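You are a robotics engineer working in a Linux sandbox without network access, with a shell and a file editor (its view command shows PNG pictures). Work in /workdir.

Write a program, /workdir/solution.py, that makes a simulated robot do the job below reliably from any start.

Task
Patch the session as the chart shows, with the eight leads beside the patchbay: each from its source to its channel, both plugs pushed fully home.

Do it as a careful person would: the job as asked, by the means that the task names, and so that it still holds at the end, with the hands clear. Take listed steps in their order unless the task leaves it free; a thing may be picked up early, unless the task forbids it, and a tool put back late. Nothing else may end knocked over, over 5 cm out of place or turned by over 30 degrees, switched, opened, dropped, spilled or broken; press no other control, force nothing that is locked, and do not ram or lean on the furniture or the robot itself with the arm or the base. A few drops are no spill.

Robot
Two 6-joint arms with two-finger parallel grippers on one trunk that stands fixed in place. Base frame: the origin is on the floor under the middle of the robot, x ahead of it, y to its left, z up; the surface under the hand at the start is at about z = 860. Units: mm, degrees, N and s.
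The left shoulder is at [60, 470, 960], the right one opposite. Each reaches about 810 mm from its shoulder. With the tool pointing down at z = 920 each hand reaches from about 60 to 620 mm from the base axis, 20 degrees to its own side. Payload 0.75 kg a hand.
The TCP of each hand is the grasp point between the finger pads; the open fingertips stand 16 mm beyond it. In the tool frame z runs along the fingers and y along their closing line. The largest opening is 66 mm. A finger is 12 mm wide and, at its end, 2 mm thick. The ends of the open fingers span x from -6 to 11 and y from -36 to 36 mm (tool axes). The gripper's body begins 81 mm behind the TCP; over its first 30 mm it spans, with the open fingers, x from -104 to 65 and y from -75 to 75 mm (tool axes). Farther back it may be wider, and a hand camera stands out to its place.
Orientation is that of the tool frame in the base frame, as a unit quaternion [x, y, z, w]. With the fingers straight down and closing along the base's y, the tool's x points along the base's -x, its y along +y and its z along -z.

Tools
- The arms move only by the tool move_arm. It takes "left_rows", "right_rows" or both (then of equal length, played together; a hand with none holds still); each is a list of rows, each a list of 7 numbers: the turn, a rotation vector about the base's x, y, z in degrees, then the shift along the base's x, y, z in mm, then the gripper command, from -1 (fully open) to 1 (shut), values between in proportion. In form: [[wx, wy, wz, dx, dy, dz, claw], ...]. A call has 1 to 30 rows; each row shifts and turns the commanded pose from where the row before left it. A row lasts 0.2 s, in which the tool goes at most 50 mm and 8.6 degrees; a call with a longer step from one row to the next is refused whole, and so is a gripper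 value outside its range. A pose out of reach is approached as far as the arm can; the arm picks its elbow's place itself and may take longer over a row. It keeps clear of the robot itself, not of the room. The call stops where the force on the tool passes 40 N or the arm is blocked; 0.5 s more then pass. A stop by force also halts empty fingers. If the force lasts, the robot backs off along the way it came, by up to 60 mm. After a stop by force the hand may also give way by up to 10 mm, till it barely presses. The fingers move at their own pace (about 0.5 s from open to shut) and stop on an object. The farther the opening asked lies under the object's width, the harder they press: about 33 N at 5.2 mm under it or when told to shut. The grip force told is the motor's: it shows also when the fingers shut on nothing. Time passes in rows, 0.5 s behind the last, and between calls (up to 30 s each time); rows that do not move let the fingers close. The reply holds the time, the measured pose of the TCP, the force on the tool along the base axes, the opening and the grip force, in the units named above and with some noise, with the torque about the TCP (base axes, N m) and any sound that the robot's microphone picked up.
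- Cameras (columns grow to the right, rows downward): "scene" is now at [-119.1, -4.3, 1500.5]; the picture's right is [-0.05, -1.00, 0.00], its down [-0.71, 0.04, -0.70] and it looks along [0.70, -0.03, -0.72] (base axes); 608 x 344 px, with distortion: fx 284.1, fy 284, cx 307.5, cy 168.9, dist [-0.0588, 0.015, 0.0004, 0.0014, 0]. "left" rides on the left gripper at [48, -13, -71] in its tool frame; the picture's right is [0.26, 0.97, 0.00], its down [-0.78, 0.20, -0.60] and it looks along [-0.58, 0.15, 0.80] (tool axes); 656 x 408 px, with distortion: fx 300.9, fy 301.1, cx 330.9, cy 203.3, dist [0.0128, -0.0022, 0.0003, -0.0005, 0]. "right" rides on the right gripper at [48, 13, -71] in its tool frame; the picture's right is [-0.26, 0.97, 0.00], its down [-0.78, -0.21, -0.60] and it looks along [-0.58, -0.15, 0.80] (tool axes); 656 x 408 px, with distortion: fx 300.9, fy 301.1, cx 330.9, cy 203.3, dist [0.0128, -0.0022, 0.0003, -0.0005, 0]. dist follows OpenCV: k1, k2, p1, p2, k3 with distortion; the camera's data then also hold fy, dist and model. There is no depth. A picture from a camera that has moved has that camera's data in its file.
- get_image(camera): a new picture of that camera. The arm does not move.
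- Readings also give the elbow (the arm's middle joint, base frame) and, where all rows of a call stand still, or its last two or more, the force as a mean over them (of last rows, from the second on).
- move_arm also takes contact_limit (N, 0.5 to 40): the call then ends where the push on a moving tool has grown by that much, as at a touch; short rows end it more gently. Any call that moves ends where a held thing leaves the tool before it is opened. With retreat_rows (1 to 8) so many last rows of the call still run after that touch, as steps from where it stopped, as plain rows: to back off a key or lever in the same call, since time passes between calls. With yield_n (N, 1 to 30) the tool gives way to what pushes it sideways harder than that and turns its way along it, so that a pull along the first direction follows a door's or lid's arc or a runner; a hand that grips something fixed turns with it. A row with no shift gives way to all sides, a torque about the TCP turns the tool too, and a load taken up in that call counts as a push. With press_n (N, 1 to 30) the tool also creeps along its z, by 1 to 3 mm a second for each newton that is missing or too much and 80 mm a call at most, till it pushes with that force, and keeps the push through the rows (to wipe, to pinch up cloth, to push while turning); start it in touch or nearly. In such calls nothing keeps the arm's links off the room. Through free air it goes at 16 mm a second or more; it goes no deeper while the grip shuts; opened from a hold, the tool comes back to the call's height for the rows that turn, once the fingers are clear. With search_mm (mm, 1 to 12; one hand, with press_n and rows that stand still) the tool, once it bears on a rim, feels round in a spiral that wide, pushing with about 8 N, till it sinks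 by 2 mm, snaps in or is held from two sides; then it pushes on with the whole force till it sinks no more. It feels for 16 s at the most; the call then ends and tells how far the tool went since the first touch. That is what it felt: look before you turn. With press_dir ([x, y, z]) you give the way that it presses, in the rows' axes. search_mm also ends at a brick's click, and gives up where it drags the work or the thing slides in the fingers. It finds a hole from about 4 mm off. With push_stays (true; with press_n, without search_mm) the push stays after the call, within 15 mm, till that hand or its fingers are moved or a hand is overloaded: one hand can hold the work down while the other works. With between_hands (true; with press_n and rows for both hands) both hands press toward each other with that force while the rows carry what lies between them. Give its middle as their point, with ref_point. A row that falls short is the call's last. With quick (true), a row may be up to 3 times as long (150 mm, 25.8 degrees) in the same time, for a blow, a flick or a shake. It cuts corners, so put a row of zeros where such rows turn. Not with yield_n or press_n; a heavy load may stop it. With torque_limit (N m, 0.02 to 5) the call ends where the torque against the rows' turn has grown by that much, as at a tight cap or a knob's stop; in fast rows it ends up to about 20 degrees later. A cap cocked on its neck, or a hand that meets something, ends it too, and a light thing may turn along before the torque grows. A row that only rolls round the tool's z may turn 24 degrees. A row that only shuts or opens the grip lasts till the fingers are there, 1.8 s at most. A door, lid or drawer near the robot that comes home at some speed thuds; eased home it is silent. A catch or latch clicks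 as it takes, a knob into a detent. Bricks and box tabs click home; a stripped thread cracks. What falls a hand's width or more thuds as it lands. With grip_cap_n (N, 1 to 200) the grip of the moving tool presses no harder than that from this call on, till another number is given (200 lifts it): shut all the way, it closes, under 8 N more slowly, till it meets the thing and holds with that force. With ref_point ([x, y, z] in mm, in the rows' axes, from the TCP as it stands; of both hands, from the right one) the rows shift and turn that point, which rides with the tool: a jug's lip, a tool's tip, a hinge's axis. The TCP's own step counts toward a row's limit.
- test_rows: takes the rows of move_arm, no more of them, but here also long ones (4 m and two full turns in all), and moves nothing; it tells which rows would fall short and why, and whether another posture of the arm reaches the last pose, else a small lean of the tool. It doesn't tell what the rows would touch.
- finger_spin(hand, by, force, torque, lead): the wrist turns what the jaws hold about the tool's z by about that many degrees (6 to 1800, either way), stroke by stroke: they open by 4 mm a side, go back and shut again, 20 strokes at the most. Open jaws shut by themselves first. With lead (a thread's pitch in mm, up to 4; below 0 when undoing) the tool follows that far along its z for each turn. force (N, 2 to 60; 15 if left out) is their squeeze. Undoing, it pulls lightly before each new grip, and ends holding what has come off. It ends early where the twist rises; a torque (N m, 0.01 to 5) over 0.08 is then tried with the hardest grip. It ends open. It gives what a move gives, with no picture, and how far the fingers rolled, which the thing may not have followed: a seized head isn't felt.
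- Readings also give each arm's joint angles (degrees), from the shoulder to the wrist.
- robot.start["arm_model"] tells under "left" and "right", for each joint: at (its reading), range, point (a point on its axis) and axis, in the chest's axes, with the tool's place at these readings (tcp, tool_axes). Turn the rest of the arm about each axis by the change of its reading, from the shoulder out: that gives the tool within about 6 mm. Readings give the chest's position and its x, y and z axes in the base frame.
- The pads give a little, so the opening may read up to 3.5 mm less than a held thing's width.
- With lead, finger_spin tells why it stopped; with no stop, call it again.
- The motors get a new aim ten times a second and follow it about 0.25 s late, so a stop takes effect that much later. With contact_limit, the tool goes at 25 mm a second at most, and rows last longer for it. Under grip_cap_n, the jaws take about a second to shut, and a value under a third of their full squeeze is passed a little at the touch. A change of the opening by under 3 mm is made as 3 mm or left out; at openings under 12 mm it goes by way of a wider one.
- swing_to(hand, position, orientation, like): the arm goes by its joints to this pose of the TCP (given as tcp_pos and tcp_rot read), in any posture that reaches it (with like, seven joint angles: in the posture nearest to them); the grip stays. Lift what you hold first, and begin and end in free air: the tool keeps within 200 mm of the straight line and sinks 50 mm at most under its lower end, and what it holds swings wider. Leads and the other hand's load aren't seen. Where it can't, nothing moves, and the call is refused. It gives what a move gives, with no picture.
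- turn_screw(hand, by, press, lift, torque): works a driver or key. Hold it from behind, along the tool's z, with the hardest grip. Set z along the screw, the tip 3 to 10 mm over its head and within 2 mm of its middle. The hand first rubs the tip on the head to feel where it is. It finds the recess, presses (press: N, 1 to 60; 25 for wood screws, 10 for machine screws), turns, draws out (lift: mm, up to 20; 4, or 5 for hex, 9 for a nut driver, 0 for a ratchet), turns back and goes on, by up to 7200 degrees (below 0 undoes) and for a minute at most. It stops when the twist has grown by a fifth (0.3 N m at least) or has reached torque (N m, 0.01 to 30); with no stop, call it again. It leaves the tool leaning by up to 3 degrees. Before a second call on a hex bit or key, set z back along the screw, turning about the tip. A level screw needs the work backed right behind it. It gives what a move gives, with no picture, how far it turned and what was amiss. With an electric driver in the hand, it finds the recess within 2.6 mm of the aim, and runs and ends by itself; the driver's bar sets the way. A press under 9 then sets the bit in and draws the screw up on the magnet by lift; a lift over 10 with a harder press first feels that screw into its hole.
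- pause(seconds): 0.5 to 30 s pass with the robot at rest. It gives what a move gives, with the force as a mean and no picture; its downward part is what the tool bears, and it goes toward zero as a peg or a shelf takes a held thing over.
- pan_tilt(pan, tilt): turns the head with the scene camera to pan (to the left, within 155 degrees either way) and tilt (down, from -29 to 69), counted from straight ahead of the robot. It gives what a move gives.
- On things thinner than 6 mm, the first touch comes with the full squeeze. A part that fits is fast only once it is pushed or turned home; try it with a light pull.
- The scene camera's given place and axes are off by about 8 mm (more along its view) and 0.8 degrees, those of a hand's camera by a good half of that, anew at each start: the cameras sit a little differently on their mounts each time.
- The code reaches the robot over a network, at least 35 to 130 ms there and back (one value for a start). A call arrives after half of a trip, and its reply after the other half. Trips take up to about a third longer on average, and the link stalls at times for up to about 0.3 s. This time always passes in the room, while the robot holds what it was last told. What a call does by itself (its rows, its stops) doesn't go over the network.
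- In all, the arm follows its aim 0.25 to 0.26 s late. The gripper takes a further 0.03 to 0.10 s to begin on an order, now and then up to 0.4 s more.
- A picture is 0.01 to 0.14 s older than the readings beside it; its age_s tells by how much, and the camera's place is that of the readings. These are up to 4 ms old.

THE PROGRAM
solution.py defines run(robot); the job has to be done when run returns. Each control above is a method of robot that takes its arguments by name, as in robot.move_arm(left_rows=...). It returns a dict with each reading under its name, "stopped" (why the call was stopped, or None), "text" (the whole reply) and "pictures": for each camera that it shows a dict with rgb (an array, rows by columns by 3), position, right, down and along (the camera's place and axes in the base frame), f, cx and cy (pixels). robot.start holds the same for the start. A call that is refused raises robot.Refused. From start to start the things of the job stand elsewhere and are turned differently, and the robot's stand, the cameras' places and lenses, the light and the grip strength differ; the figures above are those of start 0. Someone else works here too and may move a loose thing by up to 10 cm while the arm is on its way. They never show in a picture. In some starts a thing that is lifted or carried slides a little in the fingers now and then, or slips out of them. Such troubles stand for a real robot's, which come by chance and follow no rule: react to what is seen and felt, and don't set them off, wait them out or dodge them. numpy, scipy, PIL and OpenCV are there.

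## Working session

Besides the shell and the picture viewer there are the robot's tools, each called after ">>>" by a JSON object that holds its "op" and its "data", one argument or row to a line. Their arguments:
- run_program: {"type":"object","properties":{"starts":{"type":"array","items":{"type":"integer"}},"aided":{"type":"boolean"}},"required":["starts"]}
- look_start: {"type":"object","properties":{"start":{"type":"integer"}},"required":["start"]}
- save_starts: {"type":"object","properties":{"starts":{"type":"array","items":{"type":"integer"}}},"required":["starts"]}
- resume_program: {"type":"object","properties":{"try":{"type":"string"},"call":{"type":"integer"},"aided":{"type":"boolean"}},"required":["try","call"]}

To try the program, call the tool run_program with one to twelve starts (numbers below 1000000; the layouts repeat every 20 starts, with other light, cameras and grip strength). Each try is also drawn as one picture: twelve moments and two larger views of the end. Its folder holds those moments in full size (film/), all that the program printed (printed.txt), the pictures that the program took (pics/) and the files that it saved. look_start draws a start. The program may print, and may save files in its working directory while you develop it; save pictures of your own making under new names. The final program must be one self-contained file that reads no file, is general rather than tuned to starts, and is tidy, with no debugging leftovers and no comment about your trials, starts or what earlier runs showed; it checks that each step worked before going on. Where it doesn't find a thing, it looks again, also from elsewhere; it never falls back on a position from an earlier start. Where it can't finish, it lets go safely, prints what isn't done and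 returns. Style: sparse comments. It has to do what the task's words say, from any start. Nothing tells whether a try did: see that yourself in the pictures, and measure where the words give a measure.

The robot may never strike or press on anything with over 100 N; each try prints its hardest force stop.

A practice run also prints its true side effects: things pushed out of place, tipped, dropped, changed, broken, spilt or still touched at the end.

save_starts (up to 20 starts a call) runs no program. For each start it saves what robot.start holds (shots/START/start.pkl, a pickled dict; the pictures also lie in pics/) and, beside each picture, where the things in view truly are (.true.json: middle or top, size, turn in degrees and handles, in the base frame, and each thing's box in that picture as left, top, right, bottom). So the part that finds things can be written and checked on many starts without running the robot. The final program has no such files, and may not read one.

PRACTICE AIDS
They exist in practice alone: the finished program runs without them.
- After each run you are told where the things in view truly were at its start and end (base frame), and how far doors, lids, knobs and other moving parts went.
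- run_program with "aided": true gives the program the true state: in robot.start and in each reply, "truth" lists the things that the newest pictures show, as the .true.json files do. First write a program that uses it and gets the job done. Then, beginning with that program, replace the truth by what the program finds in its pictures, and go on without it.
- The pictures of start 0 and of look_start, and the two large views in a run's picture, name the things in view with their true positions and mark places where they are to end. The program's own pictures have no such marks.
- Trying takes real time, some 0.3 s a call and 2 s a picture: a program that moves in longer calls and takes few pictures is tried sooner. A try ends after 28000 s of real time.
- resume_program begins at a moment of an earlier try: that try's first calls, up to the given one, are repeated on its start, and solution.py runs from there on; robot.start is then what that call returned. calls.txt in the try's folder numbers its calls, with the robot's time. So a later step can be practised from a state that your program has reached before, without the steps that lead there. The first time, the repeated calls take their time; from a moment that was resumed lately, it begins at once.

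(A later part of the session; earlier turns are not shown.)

View /workdir/v/a.png

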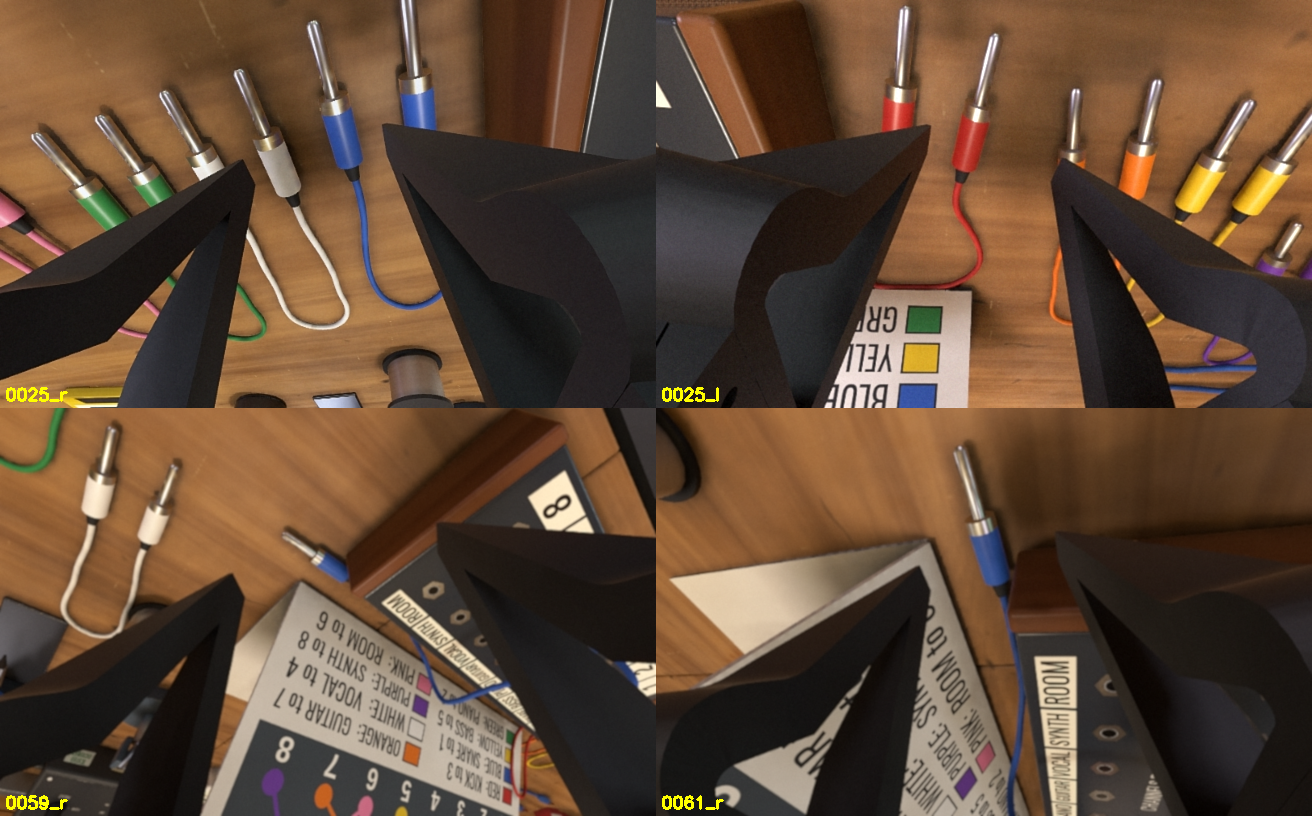

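```bash
cd /workdir && ls && wc -l src/* && cat src/p0_head.py src/p1_bay.py src/p2_kin.py
```

```text
bays.pkl
col.pkl
crop.py
d_tail.py
dev.py
e.py
geo.py
kin.py
mg.py
mk.py
mont.py
pics
reg.pkl
runs
sh.py
shots
solution.py
src
src_old
start0
t1.py
t10.py
t11.py
t12.py
t13.py
t14.py
t15.py
t16.py
t17.py
t18.py
t19.py
t2.py
t20.py
t3.py
t4.py
t5.py
t6.py
t7.py
t8.py
t9.py
tr.py
v
xlib.py
   91 src/p0_head.py
  118 src/p1_bay.py
   58 src/p2_kin.py
  225 src/p3_see.py
  172 src/p4_hand.py
   88 src/p5_job.py
  317 src/p6_job.py
 1069 total
"""Patches eight leads into a desk patchbay as its chart shows."""
from collections import namedtuple
from copy import copy
from functools import lru_cache
from itertools import product

import cv2
import numpy as np
from scipy.optimize import least_squares
from scipy.spatial.transform import Rotation

UP = np.array([0.0, 0.0, 1.0])


def unit(v):
    return np.asarray(v, float) / np.linalg.norm(v, axis=-1, keepdims=True)


def turn(vector):
    return Rotation.from_rotvec(vector).as_matrix()


def turn_of(matrix):
    return Rotation.from_matrix(matrix).as_rotvec()


def about_z(degrees):
    return turn(UP * np.radians(degrees))


def heading(v):
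    return float(np.degrees(np.arctan2(v[1], v[0])))


def wrap(degrees):
    return (degrees + 180.0) % 360.0 - 180.0


class View:
    """A picture, freed of distortion, with the place and axes of its camera in some frame."""

    def __init__(self, picture, white=(0.0, 0.0)):
        self.picture = picture  #DEV
        self.lens = np.array([[picture["f"], 0, picture["cx"]], [0, picture.get("fy", picture["f"]), picture["cy"]], [0, 0, 1]])
        self.size = picture["rgb"].shape[1::-1]
        maps = cv2.initUndistortRectifyMap(self.lens, np.array(picture.get("dist", np.zeros(5)), float), None,
                                           self.lens, self.size, cv2.CV_32FC1)
        self.rgb = cv2.remap(picture["rgb"], *maps, cv2.INTER_CUBIC, borderMode=cv2.BORDER_REPLICATE)
        self.logs = np.log(cv2.GaussianBlur(self.rgb.astype(np.float32), (0, 0), 0.6) + 8)
        self.chroma = self.logs[..., [0, 2]] - self.logs[..., [1]] - np.float32(white)
        self.place = np.array(picture["position"], float)
        self.axes = Rotation.from_matrix(np.array([picture["right"], picture["down"], picture["along"]], float).T).as_matrix()

    def at(self, place, axes):
        view = copy(self)
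        view.place, view.axes = place, axes
        return view

    def within(self, origin, axes):
        return self.at(axes.T @ (self.place - origin), axes.T @ self.axes)

    def project(self, points):
        rays = (np.asarray(points, float) - self.place) @ (self.axes @ self.lens.T)
        return rays[..., :2] / np.maximum(rays[..., 2:], 1.0)

    def ray(self, pixel):
        return unit(self.axes @ np.linalg.solve(self.lens, [*pixel, 1.0]))

    def shows(self, pixels, margin=1):
        return np.all((pixels >= margin) & (pixels <= np.array(self.size) - 1 - margin), -1)

    def sample(self, image, points):
        """Values of the image at a 2-D array of points; zero where they are out of view."""
        return cv2.remap(image, self.project(points).astype(np.float32), None, cv2.INTER_LINEAR)


def grid(origin, first, second, half_first, half_second, step):
    a = np.arange(-round(half_first / step), round(half_first / step) + 1) * step
    b = np.arange(-round(half_second / step), round(half_second / step) + 1) * step
    return np.asarray(origin, float) + a[:, None, None] * np.asarray(first) + b[None, :, None] * np.asarray(second)


def peak(score):
    """Row and column of the highest value, to a fraction of a cell."""
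    i, j = np.unravel_index(np.argmax(score), score.shape)
    place = [float(i), float(j)]
    for axis, (line, k) in enumerate(((score[:, j], i), (score[i], j))):
        if 0 < k < len(line) - 1:
            place[axis] += 0.5 * (line[k - 1] - line[k + 1]) / min(line[k - 1] - 2 * line[k] + line[k + 1], -1e-6)
    return np.array(place), float(score[i, j])


# The patchbay, in its own frame: origin amid the jacks on the panel, x to the back, y to the left.
PITCH, ROW, BAY_HALF, BAY_HEIGHT = 38.0, 30.0, np.array([70.0, 175.0]), 50.0
LABEL_ROWS, LABEL_HALF, NUT_TOP = ((45.85, 63.15), (-64.55, -44.75)), 18.0, 0.3
EX, EY = np.array([1.0, 0.0, 0.0]), np.array([0.0, 1.0, 0.0])


def jack(row, number):
    return np.array([ROW if row == "source" else -ROW, (4.5 - number) * PITCH, NUT_TOP])


def panel_drawing(points, soft):
    """Brightness of the panel at these points, with edges blurred over `soft` mm."""
    x, y = points[..., 0], points[..., 1]

    def inside(depth):
        return np.clip(0.5 + depth / soft, 0, 1)

    across = (y + 4 * PITCH) % PITCH - PITCH / 2
    in_row = inside(4 * PITCH - np.abs(y))
    label = sum(inside(x - low) * inside(high - x) for low, high in LABEL_ROWS) * inside(LABEL_HALF - np.abs(across))
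    along = np.abs(x) - ROW
    hexagon = np.maximum(np.abs(across), 0.5 * np.abs(across) + 0.866 * np.abs(along))
    nut = inside(7.0 - hexagon) * inside(np.hypot(along, across) - 3.8)
    return ((label + 0.6 * nut) * in_row).astype(np.float32)


def panel_marks():
    """Points of the panel that can be matched, each with the half size of its patch."""
    marks = [(jack(row, n), 9.5, 9.5) for row in ("source", "channel") for n in range(1, 9)]
    for low, high in LABEL_ROWS:
        for k in range(-4, 5):
            marks += [(np.array([x, k * PITCH, 0.0]), 4.0, 5.0) for x in (low, high)]
    return marks


def find_bay(view, height):
    """Origin and heading of the patchbay in a distant view, with the quality of the match."""
    step, best = 3.0, (None, 0.0, -1.0)
    drawing = panel_drawing(grid([0, 0, 0], EX, EY, 69, 165, step), 6.0)
    middle = np.array([380.0, 0.0, height])
    for yaw in range(-20, 21, 2):
        axes = about_z(yaw)
        image = view.sample(view.rgb.min(2).astype(np.float32), grid(middle, axes[:, 0], axes[:, 1], 300, 540, step))
        score = cv2.matchTemplate(image, drawing, cv2.TM_CCOEFF_NORMED)
        place, quality = peak(score)
        if quality > best[2]:
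            offset = (place - (np.array(score.shape) - 1) / 2) * step
            best = (middle + axes[:, :2] @ offset, float(yaw), quality)
    return best


def match_marks(view, grey, reach, step):
    """Correlation map of each mark that the view shows, over shifts of up to `reach` mm."""
    maps = []
    for point, half_x, half_y in panel_marks():
        sight = point - view.place
        distance = np.linalg.norm(sight)
        corners = point + np.array([[a * half_x, b * half_y, 0] for a in (-1, 1) for b in (-1, 1)])
        if not view.shows(view.project(corners)).all() or -sight[2] < 0.25 * distance:
            continue
        soft = max(2 * step, 2.0 * distance / view.lens[0, 0])
        patch = panel_drawing(grid(point, EX, EY, half_x, half_y, step), soft)
        cells = (np.array(patch.shape) - 1) // 2 + round(reach / step)
        image = view.sample(grey, grid(point, EX, EY, cells[0] * step, cells[1] * step, step))
        contrast = cv2.matchTemplate(image, patch - patch.mean(), cv2.TM_CCORR) / (patch.var() * patch.size)
        maps.append((point, cv2.matchTemplate(image, patch, cv2.TM_CCOEFF_NORMED) * np.clip(contrast / 25, 0, 1)))
    return maps


def nudged(view, nudge):
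    return view.at(view.place + nudge[:3], turn(nudge[3:]) @ view.axes)


def register(view, doubt, nudge, reach):
    """Fits the nudge that puts the panel's marks on a view. Returns it, its covariance, marks found and missed."""
    grey, weight = view.rgb.astype(np.float32).mean(2), np.linalg.cholesky(np.linalg.inv(doubt)).T
    maps = match_marks(nudged(view, nudge), grey, reach, 1.0)
    if len(maps) < 3:
        return None
    votes = sum(cv2.dilate(np.clip(score, 0, 1) ** 3, np.ones((3, 3))) for _, score in maps)
    nudge = nudge - np.r_[peak(cv2.GaussianBlur(votes, (0, 0), 1.5))[0] - round(reach), 0, 0, 0, 0]
    for span, step in ((min(reach, 7.0), 0.5), (3.0, 0.5), (1.5, 0.25)):
        moved, points, pixels = nudged(view, nudge), [], []
        maps = match_marks(moved, grey, span, step)
        for point, score in maps:
            place, quality = peak(score)
            offset = place * step - span
            if quality > 0.68 and np.abs(offset).max() < span - step:
                points.append(point)
                pixels.append(moved.project(point + np.r_[offset, 0]))
        if len(points) < 3:
            return None

        def errors(x):
            miss = (nudged(view, x).project(points) - pixels) / 0.8
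            size = np.linalg.norm(miss, axis=1, keepdims=True) + 1e-9
            return np.r_[(miss * np.sqrt(4 * np.log1p(size ** 2 / 4)) / size).ravel(), weight @ x]

        fit = least_squares(errors, nudge, x_scale=np.sqrt(np.diag(doubt)), max_nfev=30)
        nudge = fit.x
    found = int((np.linalg.norm(nudged(view, nudge).project(points) - pixels, axis=1) < 2.0).sum())
    if found < 3 or np.sum((weight @ nudge) ** 2) > 16 + 2 * found:
        return None
    return nudge, np.linalg.inv(fit.jac.T @ fit.jac), found, len(maps) - found


def register_anew(view, doubt):
    """Like register, where the view may be off by more than one jack."""
    def best(fits):
        return max(filter(None, fits), key=lambda fit: fit[2] - 0.5 * fit[3], default=None)

    fit = None
    for nudge in [np.zeros(6), *np.random.default_rng(0).multivariate_normal(np.zeros(6), 1.5 * doubt, 80)]:
        fit = best([fit, register(view, doubt, nudge, 16.0)])
        if fit and fit[2] >= 25:
            return best(register(view, doubt, fit[0] + np.r_[EY * PITCH * k, 0, 0, 0], 7.0) for k in (0, -1, 1))
    return None


JOINTS = [0, 1, 3, 4, 5, 6]


class Chain:
    """Kinematics of one arm, in the base frame."""

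    def __init__(self, model, chest, chest_axes):
        frame = np.array(chest_axes, float).T
        self.zero = np.radians(np.array(model["at"])[JOINTS])
        self.limits = np.radians(np.array(model["range"])[JOINTS])
        self.points = np.array(model["point"])[JOINTS] @ frame.T + chest
        self.axes = [unit(frame @ axis) for axis in np.array(model["axis"])[JOINTS]]
        self.tcp = frame @ model["tcp"] + chest
        self.tool = Rotation.from_matrix(frame @ np.array(model["tool_axes"]).T).as_matrix()
        shoulder, elbow, _, wrist = self.points[1:5]
        self.wrist = self.tool.T @ (wrist - self.tcp)
        self.span = np.linalg.norm(elbow - shoulder) + np.linalg.norm(wrist - elbow) - 8

    def forward(self, joints):
        """Place and axes of the tool, and the Jacobian."""
        spin, shift, points, axes = np.eye(3), np.zeros(3), [], []
        for point, axis, angle in zip(self.points, self.axes, joints - self.zero):
            points.append(spin @ point + shift)
            axes.append(spin @ axis)
            step = cv2.Rodrigues(axis * angle)[0]
            shift = shift + spin @ (point - step @ point)
            spin = spin @ step
        place = spin @ self.tcp + shift
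        return place, spin @ self.tool, np.vstack([np.cross(axes, place - np.array(points)).T, np.array(axes).T])

    def solve(self, place, axes, joints):
        """Joint angles for a pose, found from the given ones on, and how far they fall short in mm."""
        scale = np.array([1, 1, 1, 200, 200, 200])
        for _ in range(40):
            now, now_axes, jacobian = self.forward(joints)
            miss = np.r_[place - now, turn_of(axes @ now_axes.T)] * scale
            if np.linalg.norm(miss) < 0.01:
                break
            jacobian = jacobian * scale[:, None]
            step = np.linalg.solve(jacobian.T @ jacobian + 25 * np.eye(6), jacobian.T @ miss)
            joints = joints + step * min(1, 0.4 / np.abs(step).max())
        return joints, float(np.linalg.norm(miss))

    def reach(self, place, axes, seed=None):
        """Joint angles for a pose, well within their ranges and with the wrist bent down, or None."""
        arm = place + axes @ self.wrist - self.points[1]
        if np.linalg.norm(arm) > self.span:
            return None
        if seed is None:
            waist = self.axes[0][2] * np.radians(heading(arm))
            seed = np.array([waist, 0.2, 1.3, 0.0, 1.3, 0.0])
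            seed[5] = turn_of(axes @ self.forward(seed)[1].T) @ self.forward(seed)[2][3:, 5]
        joints, miss = self.solve(place, axes, seed)
        joints = np.radians(wrap(np.degrees(joints)))
        inside = np.all(np.abs(joints - self.limits.mean(1)) < np.diff(self.limits).ravel() / 2 - 0.07)
        return joints if miss < 0.5 and inside and abs(joints[3]) < 2.3 else None
```

```bash
cd /workdir && cat src/p3_see.py src/p4_hand.py
```

```text
def mount_shift(views, gap):
    """How far the camera truly sits from its given place, from views of the open fingers in the tool's frame."""
    view, pixels = views[0], []
    image = np.log(np.max([v.rgb.max(2) for v in views], 0).astype(np.float32) + 20)
    corners = np.array([[11.0, -gap / 2, 16.0], [11.0, gap / 2, 16.0]])
    cells = np.stack(np.meshgrid(np.arange(-18, 19), np.arange(-18, 19)), -1)
    for corner, side in zip(corners, (-1, 1)):
        at, *rays = view.project(corner + np.array([[0, 0, 0], [-11, 0, 0], [19, side * 16, -61]]))
        wedge = np.ones(cells.shape[:2], np.float32)
        for edge, other in (rays, rays[::-1]):
            normal = unit([at[1] - edge[1], edge[0] - at[0]])
            wedge *= np.clip(0.5 + cells @ normal * np.sign(normal @ (other - at)) / 2, 0, 1)
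        u, v = np.round(at).astype(int)
        place, match = peak(cv2.matchTemplate(image[v - 78:v + 79, u - 78:u + 79], -wedge, cv2.TM_CCOEFF_NORMED))
        if match < 0.75:
            return None
        pixels.append(np.array([u, v]) + place[::-1] - 60)
    fit = least_squares(lambda shift: (view.project(corners - shift) - pixels).ravel(), np.zeros(3))
    return fit.x if np.linalg.norm(fit.fun) < 6 and np.linalg.norm(fit.x) < 25 else None


def white_of(view):
    """The colour cast of a camera, from the brightest of the nearly grey pixels."""
    grey = np.abs(view.chroma).max(2) < 0.35
    light = view.logs.mean(2)
    return np.median(view.chroma[grey & (light >= np.percentile(light[grey], 90))], 0)


# Log ratios red/green and blue/green of each lead's colour, less those of white.
TINTS = {"red": (1.0, -0.12), "orange": (0.59, -0.88), "yellow": (0.16, -1.15), "green": (-0.62, -0.47),
         "blue": (-0.35, 0.58), "purple": (0.41, 0.7), "pink": (0.52, 0.16), "white": (0.0, 0.0)}
# A plug, measured from the middle of its coloured body toward its tip.
TIP, COLLAR, BODY, BOOT = 50.0, 20.3, 14.0, -24.0
SHAFT_RADIUS, RADIUS, BOOT_RADII = 3.0, 7.0, (4.3, 2.8)
Plug = namedtuple("Plug", "middle axis quality", defaults=[1.0])


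def tip_of(plug):
    return plug.middle + plug.axis * TIP


def likeness(view, colour):
    """How much each pixel looks like this lead, from 0 to 1."""
    tint = np.float32(TINTS[colour])
    if colour == "white":
        return np.exp(-(view.chroma ** 2).sum(2) / 0.06) * np.clip((view.logs.mean(2) - 4.0) / 0.7, 0, 1)
    strength = np.clip(view.chroma @ tint / (tint @ tint), 0.85, 1.2 if colour == "pink" else 1.8)
    miss = ((view.chroma - strength[..., None] * tint) ** 2).sum(2)
    return np.exp(-miss / (0.075 * strength ** 2)) * np.clip((view.logs.max(2) - 3.0) / 0.5, 0, 1)


def edge_field(view, blur):
    """Per pixel, a vector of twice the angle of the gradient; its length is 1 on the crest of a clear edge."""
    image = cv2.GaussianBlur(np.dstack([view.logs.mean(2), view.chroma]), (0, 0), blur)
    dx, dy = (cv2.Scharr(image, -1, *order, scale=(blur + 0.8) / 13) for order in ((1, 0), (0, 1)))
    field = np.dstack([(dx * dx - dy * dy).sum(2), (2 * dx * dy).sum(2)])
    crest = cv2.dilate(np.linalg.norm(field, axis=2), np.ones((2 * round(blur) + 3,) * 2))
    return field / (crest + 0.15 ** 2)[..., None]


def plug_outline(from_behind, held):
    """Spots on a plug's edges (along it, across the sight, toward the eye), the way they run, and their weights."""
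    def sides(weight, count, first, last):
        return [((along, k * radius, 0), (last[0] - first[0], k * (last[1] - first[1]), 0), weight / count / 2)
                for along, radius in np.linspace(first, last, count) for k in (-1, 1)]

    def arc(weight, along, radius, angles, near=1):
        return [((along, k * radius * np.sin(a), near * radius * np.cos(a)), (0, k * np.cos(a), -near * np.sin(a)),
                 weight / len(angles) / 2) for a in angles for k in (-1, 1)]

    near = 1 if from_behind else -1
    edges = sides(2.0, 7, (COLLAR + 7, SHAFT_RADIUS), (TIP - 3, SHAFT_RADIUS))
    edges += sides(0.6, 2, (BODY + 2, RADIUS), (COLLAR - 1.5, RADIUS))
    edges += sides(0.8 if held else 2.5, 6, (3 - BODY, RADIUS), (BODY - 2, RADIUS))
    edges += sides(0.8, 3, (BOOT + 1, BOOT_RADII[1] + 0.15), (BOOT + 6, BOOT_RADII[1] + 0.9))
    edges += arc(0.8, TIP + 0.2, 0.8, (0.3,), near) + arc(0.8, COLLAR, RADIUS, (0.65, 0.95), near)
    edges += arc(1.5, BODY, RADIUS, (0.15, 0.5, 0.85)) + arc(0.8, -BODY, RADIUS, (0.75, 1.05), -near)
    edges += arc(1.0, -BODY, BOOT_RADII[0] if from_behind else RADIUS, (0.1, 0.35))
    edges += arc(0.5, BOOT, BOOT_RADII[1], (0.3,))
    spots, ways, weights = (np.float32(part) for part in zip(*edges))
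    return np.vstack([spots, spots + 0.5 * unit(ways)]).astype(np.float32), weights / weights.sum()


class PlugMatcher:
    """Scores poses of a plug of one colour against a view. A pose is the middle followed by the axis."""

    def __init__(self, view, colour, held=False):
        self.view, self.colour, self.held = view, colour, held
        self.like, self.light = likeness(view, colour), view.logs.max(2)
        self.fields = {blur: edge_field(view, blur) for blur in (2.0, 0.7)}
        self.outlines = np.array([plug_outline(behind, held)[0] for behind in (False, True)])
        self.weights = plug_outline(True, held)[1]

    def pixels(self, poses, spots):
        sight, axis = poses[:, :3] - self.view.place, unit(poses[:, 3:])
        side, camera = unit(np.cross(axis, sight)), self.view.axes @ self.view.lens.T
        frames = np.stack([axis, side, np.cross(axis, side)], 1) @ camera
        rays = np.float32(spots) @ np.float32(frames) + np.float32(sight @ camera)[:, None]
        return rays[..., :2] / np.maximum(rays[..., 2:], 1)

    def mean(self, image, poses, alongs, acrosses, radius):
        spots = [(s, a, np.sqrt(max(radius ** 2 - a * a, 0))) for s in alongs for a in acrosses]
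        return cv2.remap(image, self.pixels(poses, spots), None, cv2.INTER_LINEAR).mean(1)

    def areas(self, poses):
        """How well the coloured body and the black boot fit, up to 1."""
        length = np.linspace(-11, 11, 5)
        body = self.mean(self.like, poses, length, (-4.5, 0, 4.5), RADIUS)
        around = self.mean(self.like, poses, length, (-9.5, 9.5), 0) + 0.4 * self.mean(self.like, poses, (-20,), (0,), 3.3)
        if self.colour != "white":
            around += 0.4 * self.mean(self.like, poses, (17.5, 30), (-2, 2), 5)
        darker = (self.mean(self.light, poses, (-8, 8, 17), (-3, 3), RADIUS)
                  - self.mean(self.light, poses, (-19, -22), (0,), 3.3))
        return body * (0.6 + 0.4 * np.clip(darker / 0.7, -1, 1)) - 0.5 * around

    def edges(self, poses, blur=0.7):
        """How well the edges fit, up to 1."""
        behind = np.sum((poses[:, :3] - self.view.place) * poses[:, 3:], 1) > 0
        spots, ahead = np.split(self.pixels(poses, self.outlines[behind.astype(int)]), 2, 1)
        u, v = np.moveaxis(ahead - spots, 2, 0)
        field = cv2.remap(self.fields[blur], np.ascontiguousarray(spots), None, cv2.INTER_LINEAR)
        return (field[..., 0] * (v * v - u * u) - field[..., 1] * 2 * u * v) / (u * u + v * v + 1e-6) @ self.weights

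    def fit(self, poses, cost):
        """The best plug found by differential evolution from these poses on; `cost` rates a pose's unlikeliness."""
        random = np.random.default_rng(0)
        scores = self.areas(poses) - cost(poses)
        poses = poses[np.argsort(-scores)[:200]]
        for blur, rounds in ((2.0, 14), (0.7, 22)):
            def rate(poses):
                return self.edges(poses, blur) + 0.5 * self.areas(poses) - cost(poses)

            scores = rate(poses)
            for _ in range(rounds):
                best = poses[np.argsort(-scores)[random.integers(0, 25, len(poses))]]
                first, second = poses[random.integers(0, len(poses), (2, len(poses)))]
                step = random.uniform(0.1, 0.7, (len(poses), 1))
                trials = poses + random.uniform(0, 1.2, step.shape) * (best - poses) + step * (first - second)
                trials += random.normal(0, blur, poses.shape) * [0.08, 0.08, 0.08, 0.003, 0.003, 0.003]
                trials[:, 3:] = unit(trials[:, 3:])
                rated = rate(trials)
                poses, scores = np.where((rated > scores)[:, None], trials, poses), np.maximum(rated, scores)
        best = poses[[np.argmax(scores)]]
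        shaft = 0 if self.colour == "white" else self.mean(self.like, best, (28, 34, 40, 46), (-1, 1), SHAFT_RADIUS)
        quality = self.edges(best) * np.clip(self.areas(best) / 0.4, 0, 1) * np.clip(1.2 - shaft, 0, 1)
        return Plug(best[0, :3], best[0, 3:], float(quality[0]))


def floor_at(points):
    return np.where(np.all(np.abs(np.asarray(points)[..., :2]) <= BAY_HALF, -1), 0.0, -BAY_HEIGHT)


def height_over_floor(poses):
    """How far the lowest point of each plug is above the desk or the panel."""
    level = np.sqrt(np.clip(1 - poses[:, 5] ** 2, 0, 1))
    points = [(poses[:, :3] + along * poses[:, 3:], radius) for along, radius in
              ((TIP - 1, SHAFT_RADIUS), (COLLAR, RADIUS), (-BODY, RADIUS))]
    return np.min([point[:, 2] - radius * level - floor_at(point) for point, radius in points], 0)


def settled(plug, ray):
    """The plug slid along the line of sight onto the desk or the panel, if it is that close to lying there."""
    axis = unit(plug.axis * [1, 1, 0]) if abs(plug.axis[2]) < 0.08 else plug.axis
    height = height_over_floor(np.r_[plug.middle, axis][None])[0]
    if not -10 < height < 3 or ray[2] > -0.4:
        return plug
    return Plug(plug.middle - ray * height / ray[2], axis, plug.quality)


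def loose_plugs(view, colour, around, within):
    """The plugs of a colour that a view shows within some distance of a point, best first."""
    def cost(poses):
        height = height_over_floor(poses)
        return 0.02 * np.clip(-2 - height, 0, 50) + 0.006 * np.clip(np.abs(height), 0, 12) + 0.3 * np.clip(poses[:, 5] - 0.05, 0, 0.4)

    matcher, random, plugs = PlugMatcher(view, colour), np.random.default_rng(0), []
    solid = cv2.GaussianBlur(cv2.erode(matcher.like, np.ones((7, 7))), (0, 0), 4)
    spots = np.argwhere((solid == cv2.dilate(solid, np.ones((15, 15)))) & (solid > 0.1))
    for row, column in sorted(spots, key=lambda spot: -solid[tuple(spot)])[:30]:
        ray = view.ray((column, row))
        points = view.place + np.arange(55, 500, 2.0)[:, None] * ray
        above = np.logical_and.accumulate(points[:, 2] > floor_at(points) + 1)
        points = points[above & (points[:, 2] < 90) & (np.linalg.norm((points - around)[:, :2], axis=1) < within)]
        if not len(points) or any(np.linalg.norm(np.cross(plug.middle - view.place, ray)) < 13 for plug in plugs):
            continue
        middles = points[-1 - (len(points) * random.random(3000) ** 3).astype(int)] + random.normal(0, 3, (3000, 3))
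        axes = unit(random.normal(0, 1, (3000, 3)) * [1, 1, 0.5])
        poses = np.c_[middles, axes]
        if np.max(matcher.areas(poses) - cost(poses)) > 0.3:
            plug = matcher.fit(poses, cost)
            if plug.quality > 0.3 and all(np.linalg.norm(plug.middle - other.middle) > 10 for other in plugs):
                plugs.append(settled(plug, ray))
    return sorted(plugs, key=lambda plug: -plug.quality)


def standing_plug(view, colour, socket):
    """The plug that stands in a jack, at any depth."""
    def cost(poses):
        foot = poses[:, :3] + poses[:, 3:] * poses[:, 2:3] - socket
        return (0.02 * (np.sum(foot[:, :2] ** 2, 1) / 1.0 ** 2 + np.sum(poses[:, 3:5] ** 2, 1) / 0.05 ** 2)
                + 0.1 * np.clip(COLLAR - 2 - poses[:, 2], 0, None))

    random = np.random.default_rng(0)
    axes = unit(random.normal(0, 0.04, (1500, 3)) - UP)
    middles = socket - axes * random.uniform(COLLAR - 2, TIP, (1500, 1)) + random.normal(0, 1, (1500, 3))
    return PlugMatcher(view, colour).fit(np.c_[middles, axes], cost)


def hand_angle(plug):
    return float(np.degrees(np.arctan2(plug.axis[0], plug.axis[2])))


def held_plug(view, colour, expected, slide, swing):
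    """The plug between the fingers, from a view in the tool's frame. It is expected within `slide` mm and `swing` degrees."""
    def cost(poses):
        moved = np.linalg.norm(poses[:, :3] - expected.middle, axis=1) / slide
        turned = np.degrees(np.linalg.norm(poses[:, 3:] - expected.axis, axis=1)) / swing
        return 0.02 * ((poses[:, 1] / 0.7) ** 2 + (poses[:, 4] / 0.03) ** 2) + 0.04 * np.log1p(moved ** 2 + turned ** 2)

    random = np.random.default_rng(0)
    angles = np.radians(hand_angle(expected) + random.normal(0, 2 * swing + 5, 4000))
    middles = expected.middle * [1, 0, 1] + random.normal(0, 1, (4000, 3)) * [slide + 3, 0.4, slide + 3]
    return PlugMatcher(view, colour, held=True).fit(np.c_[middles, np.sin(angles), 0 * angles, np.cos(angles)], cost)


SLACK = np.radians([0.29, 0.6, 0.4, 0.12, 0.1, 0.2])
COMPLIANCE = np.radians([0.4, 0.28, 0.217, 1.0, 0.53, 1.8])
FLEX = np.radians(0.35)
OPEN = 66.0


class Trouble(Exception):
    """A step did not work and has to be taken again."""


def tool_axes(axis, closing, angle):
    """Axes of a tool that holds a plug at `angle` degrees to its fingers, the tip on the camera's side."""
    cos, sin, normal = np.cos(np.radians(angle)), np.sin(np.radians(angle)), np.cross(axis, closing)
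    return np.array([axis * sin - normal * cos, closing, axis * cos + normal * sin]).T


def upright(bearing, lean=0.0):
    """Axes of a tool that points down, its camera toward `bearing`, leaning away from the camera by `lean`."""
    return tool_axes(-UP, about_z(bearing) @ -EY, lean)


class Hand:
    """One arm, moved in the patchbay's frame. A Kalman filter keeps track of what its readings are off by."""

    def __init__(self, robot, name):
        start = robot.start
        self.robot, self.name, self.side = robot, name, 1 if name == "left" else -1
        self.chain = Chain(start["arm_model"][name], np.array(start["chest position"]), start["chest axes"])
        self.slack, self.claw = np.zeros(6), -1.0
        self.held, self.heard = None, ""
        self.read(start)
        self.mount = View(start["pictures"][name]).within(*self.chain.forward(self.joints)[:2])
        self.mount_shift, self.white, self.aim = np.zeros(3), np.array([0.09, -0.1]), self.joints
        self.expect_bay([380.0, 0.0, 910.0], 0.0)

    def expect_bay(self, origin, yaw):
        """State: the patchbay's origin and heading, then the lasting and the passing offsets of the joints."""
        self.state = np.r_[origin, np.radians([yaw, 0, 1.0, -1.3, 0, 0, 0]), np.zeros(6)]
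        self.doubt = np.diag(np.r_[10, 10, 4, np.radians([1.5, 1.5, 1.0, 1.2, 2.5, 2.5, 2.5]), np.full(6, FLEX)] ** 2)

    def read(self, reply):
        place, axes = reply[self.name + "_tcp_pos"], Rotation.from_quat(reply[self.name + "_tcp_rot"]).as_matrix()
        self.joints = self.chain.solve(place, axes, np.radians(reply[self.name + "_joint angles"])[JOINTS])[0]
        self.gap, self.force = reply[self.name + "_finger_gap"], np.array(reply[self.name + "_contact_force"])

    def frame(self):
        return self.state[:3], turn(UP * self.state[3]), self.state[4:10] + self.state[10:]

    def pose(self, joints=None):
        origin, frame, offsets = self.frame()
        place, axes, _ = self.chain.forward((self.joints if joints is None else joints) + offsets)
        return frame.T @ (place - origin), frame.T @ axes

    def joints_for(self, place, axes, seed=None):
        """Joint angles that bring the tool to a pose, or None where it is out of reach."""
        origin, frame, offsets = self.frame()
        joints = self.chain.reach(origin + frame @ place, frame @ axes, None if seed is None else seed + offsets)
        return None if joints is None else joints - offsets

    def shoulder(self):
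        origin, frame, _ = self.frame()
        return frame.T @ (self.chain.points[1] - origin)

    def inward(self, place):
        """Bearing from a place to the shoulder."""
        return heading(self.shoulder() - place)

    def within_reach(self, place, axes):
        """The pose, with the tool raised away from the shoulder as far as is needed to reach it."""
        hinge = unit(np.cross(UP, self.shoulder() - place))
        for angle in np.radians(np.arange(0, 100, 4)):
            if self.joints_for(place, turn(hinge * angle) @ axes) is not None:
                return place, turn(hinge * angle) @ axes
        raise Trouble("a place is out of reach")

    def path(self, poses, pace):
        """Joint angles row by row: straight lines between the poses, turning as the joints would."""
        path = [self.joints]
        for place, axes in poses:
            first, last = path[-1], self.joints_for(place, axes)
            if last is None:
                raise Trouble("a place is out of reach")
            begin = self.pose(first)[0]
            turns = [self.pose(first + (last - first) * share)[1] for share in np.linspace(0, 1, 7)]
            swing = 6 * max(np.degrees(np.linalg.norm(turn_of(b @ a.T))) for a, b in zip(turns, turns[1:]))
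            count = int(max(np.linalg.norm(place - begin) / pace, swing / 7.5)) + 1
            for share in np.arange(1, count + 1) / count:
                blend = first + (last - first) * share
                straight = self.joints_for(begin + (place - begin) * share, self.pose(blend)[1], blend)
                path.append(blend if straight is None else straight)
        return path

    def go(self, *poses, gap=None, pace=40.0, push=0.0, touching=False, **options):
        """Moves through the poses. Each joint is aimed ahead by its friction and by its share of a downward push."""
        path, rows = self.path(poses, pace), []
        note("path", self, path)  #DEV
        self.claw = self.claw if gap is None else 1 - 2 * gap / OPEN
        place, axes, _ = self.chain.forward(self.aim if touching else self.joints + self.slack)
        for before, joints in zip(path, path[1:]):
            self.slack = np.clip(self.slack + 15 * (joints - before), -SLACK, SLACK)
            self.aim = joints + self.slack - COMPLIANCE * self.chain.forward(joints)[2][2] * push / 1000
            next_place, next_axes, _ = self.chain.forward(self.aim)
            row = np.r_[np.degrees(turn_of(next_axes @ axes.T)), next_place - place]
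            parts = int(max(np.linalg.norm(row[:3]) / 8.55, np.linalg.norm(row[3:]) / 49.5)) + 1
            rows += [row / parts] * parts
            place, axes = next_place, next_axes
        for first in range(0, len(rows), 30):
            reply = self.play(rows[first:first + 30], **options)
            if reply["stopped"]:
                raise Trouble("the arm was stopped")

    def play(self, rows, **options):
        rows = [[*map(float, row), self.claw] for row in rows]
        reply = self.robot.move_arm(**{self.name + "_rows": rows}, **options)
        self.take_in(reply)
        if reply["stopped"]:
            self.slack, self.aim = np.zeros(6), self.joints
        return reply

    def take_in(self, reply):
        before = self.joints
        self.read(reply)
        self.heard += str(reply.get("heard") or "")
        keep = np.exp(-0.03 - np.linalg.norm(self.joints - before) / 0.7)
        decay = np.r_[np.ones(10), np.full(6, keep)]
        self.state = self.state * decay
        self.doubt = self.doubt * np.outer(decay, decay) + np.diag((1 - decay ** 2) * FLEX ** 2)

    def grip(self, gap, **options):
        self.claw = 1 - 2 * gap / OPEN
        return self.play([np.zeros(6)], **options)

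    def holds(self):
        return 9.5 < self.gap < 13.5

    def tip(self):
        place, axes = self.pose()
        return place + axes @ tip_of(self.held)

    def camera(self, view):
        place, axes = self.pose()
        return view.at(place + axes @ (self.mount.place + self.mount_shift), axes @ self.mount.axes)

    def snap(self):
        reply = self.robot.get_image(camera=self.name)
        self.heard += str(reply.get("heard") or "")
        view = View(reply["pictures"][self.name], self.white)
        axes = view.axes @ self.mount.axes.T
        self.joints = self.chain.solve(view.place - axes @ self.mount.place, axes, self.joints)[0]
        return self.camera(view)

    def look(self, anew=False):
        """A new view in the patchbay's frame, corrected by the panel where it shows."""
        view = self.snap()
        _, frame, offsets = self.frame()
        jacobian = self.chain.forward(self.joints + offsets)[2]
        shifts, turns = frame.T @ jacobian[:3], frame.T @ jacobian[3:]
        by_joint = np.vstack([shifts + np.cross(turns.T, view.place - self.pose()[0]).T, turns])
        by_state = np.c_[np.vstack([-frame.T, np.zeros((3, 3))]), -np.r_[np.cross(UP, view.place), UP], by_joint, by_joint]
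        doubt = by_state @ self.doubt @ by_state.T + np.diag([0.01] * 3 + [1e-6] * 3)
        reach = float(np.clip(round(3 * np.sqrt(np.diag(doubt) @ [1, 1, 0, 2e4, 2e4, 0])), 5, 16))
        fit = register_anew(view, doubt) if anew else register(view, doubt, np.zeros(6), reach)
        self.marks = 0
        if fit:
            nudge, left, self.marks, _ = fit
            gain = self.doubt @ by_state.T @ np.linalg.inv(doubt)
            self.state = self.state + gain @ nudge
            self.doubt = self.doubt - gain @ (doubt - left) @ gain.T
        note("look", self, view, self.camera(view), reach, fit)  #DEV
        return self.camera(view)
```

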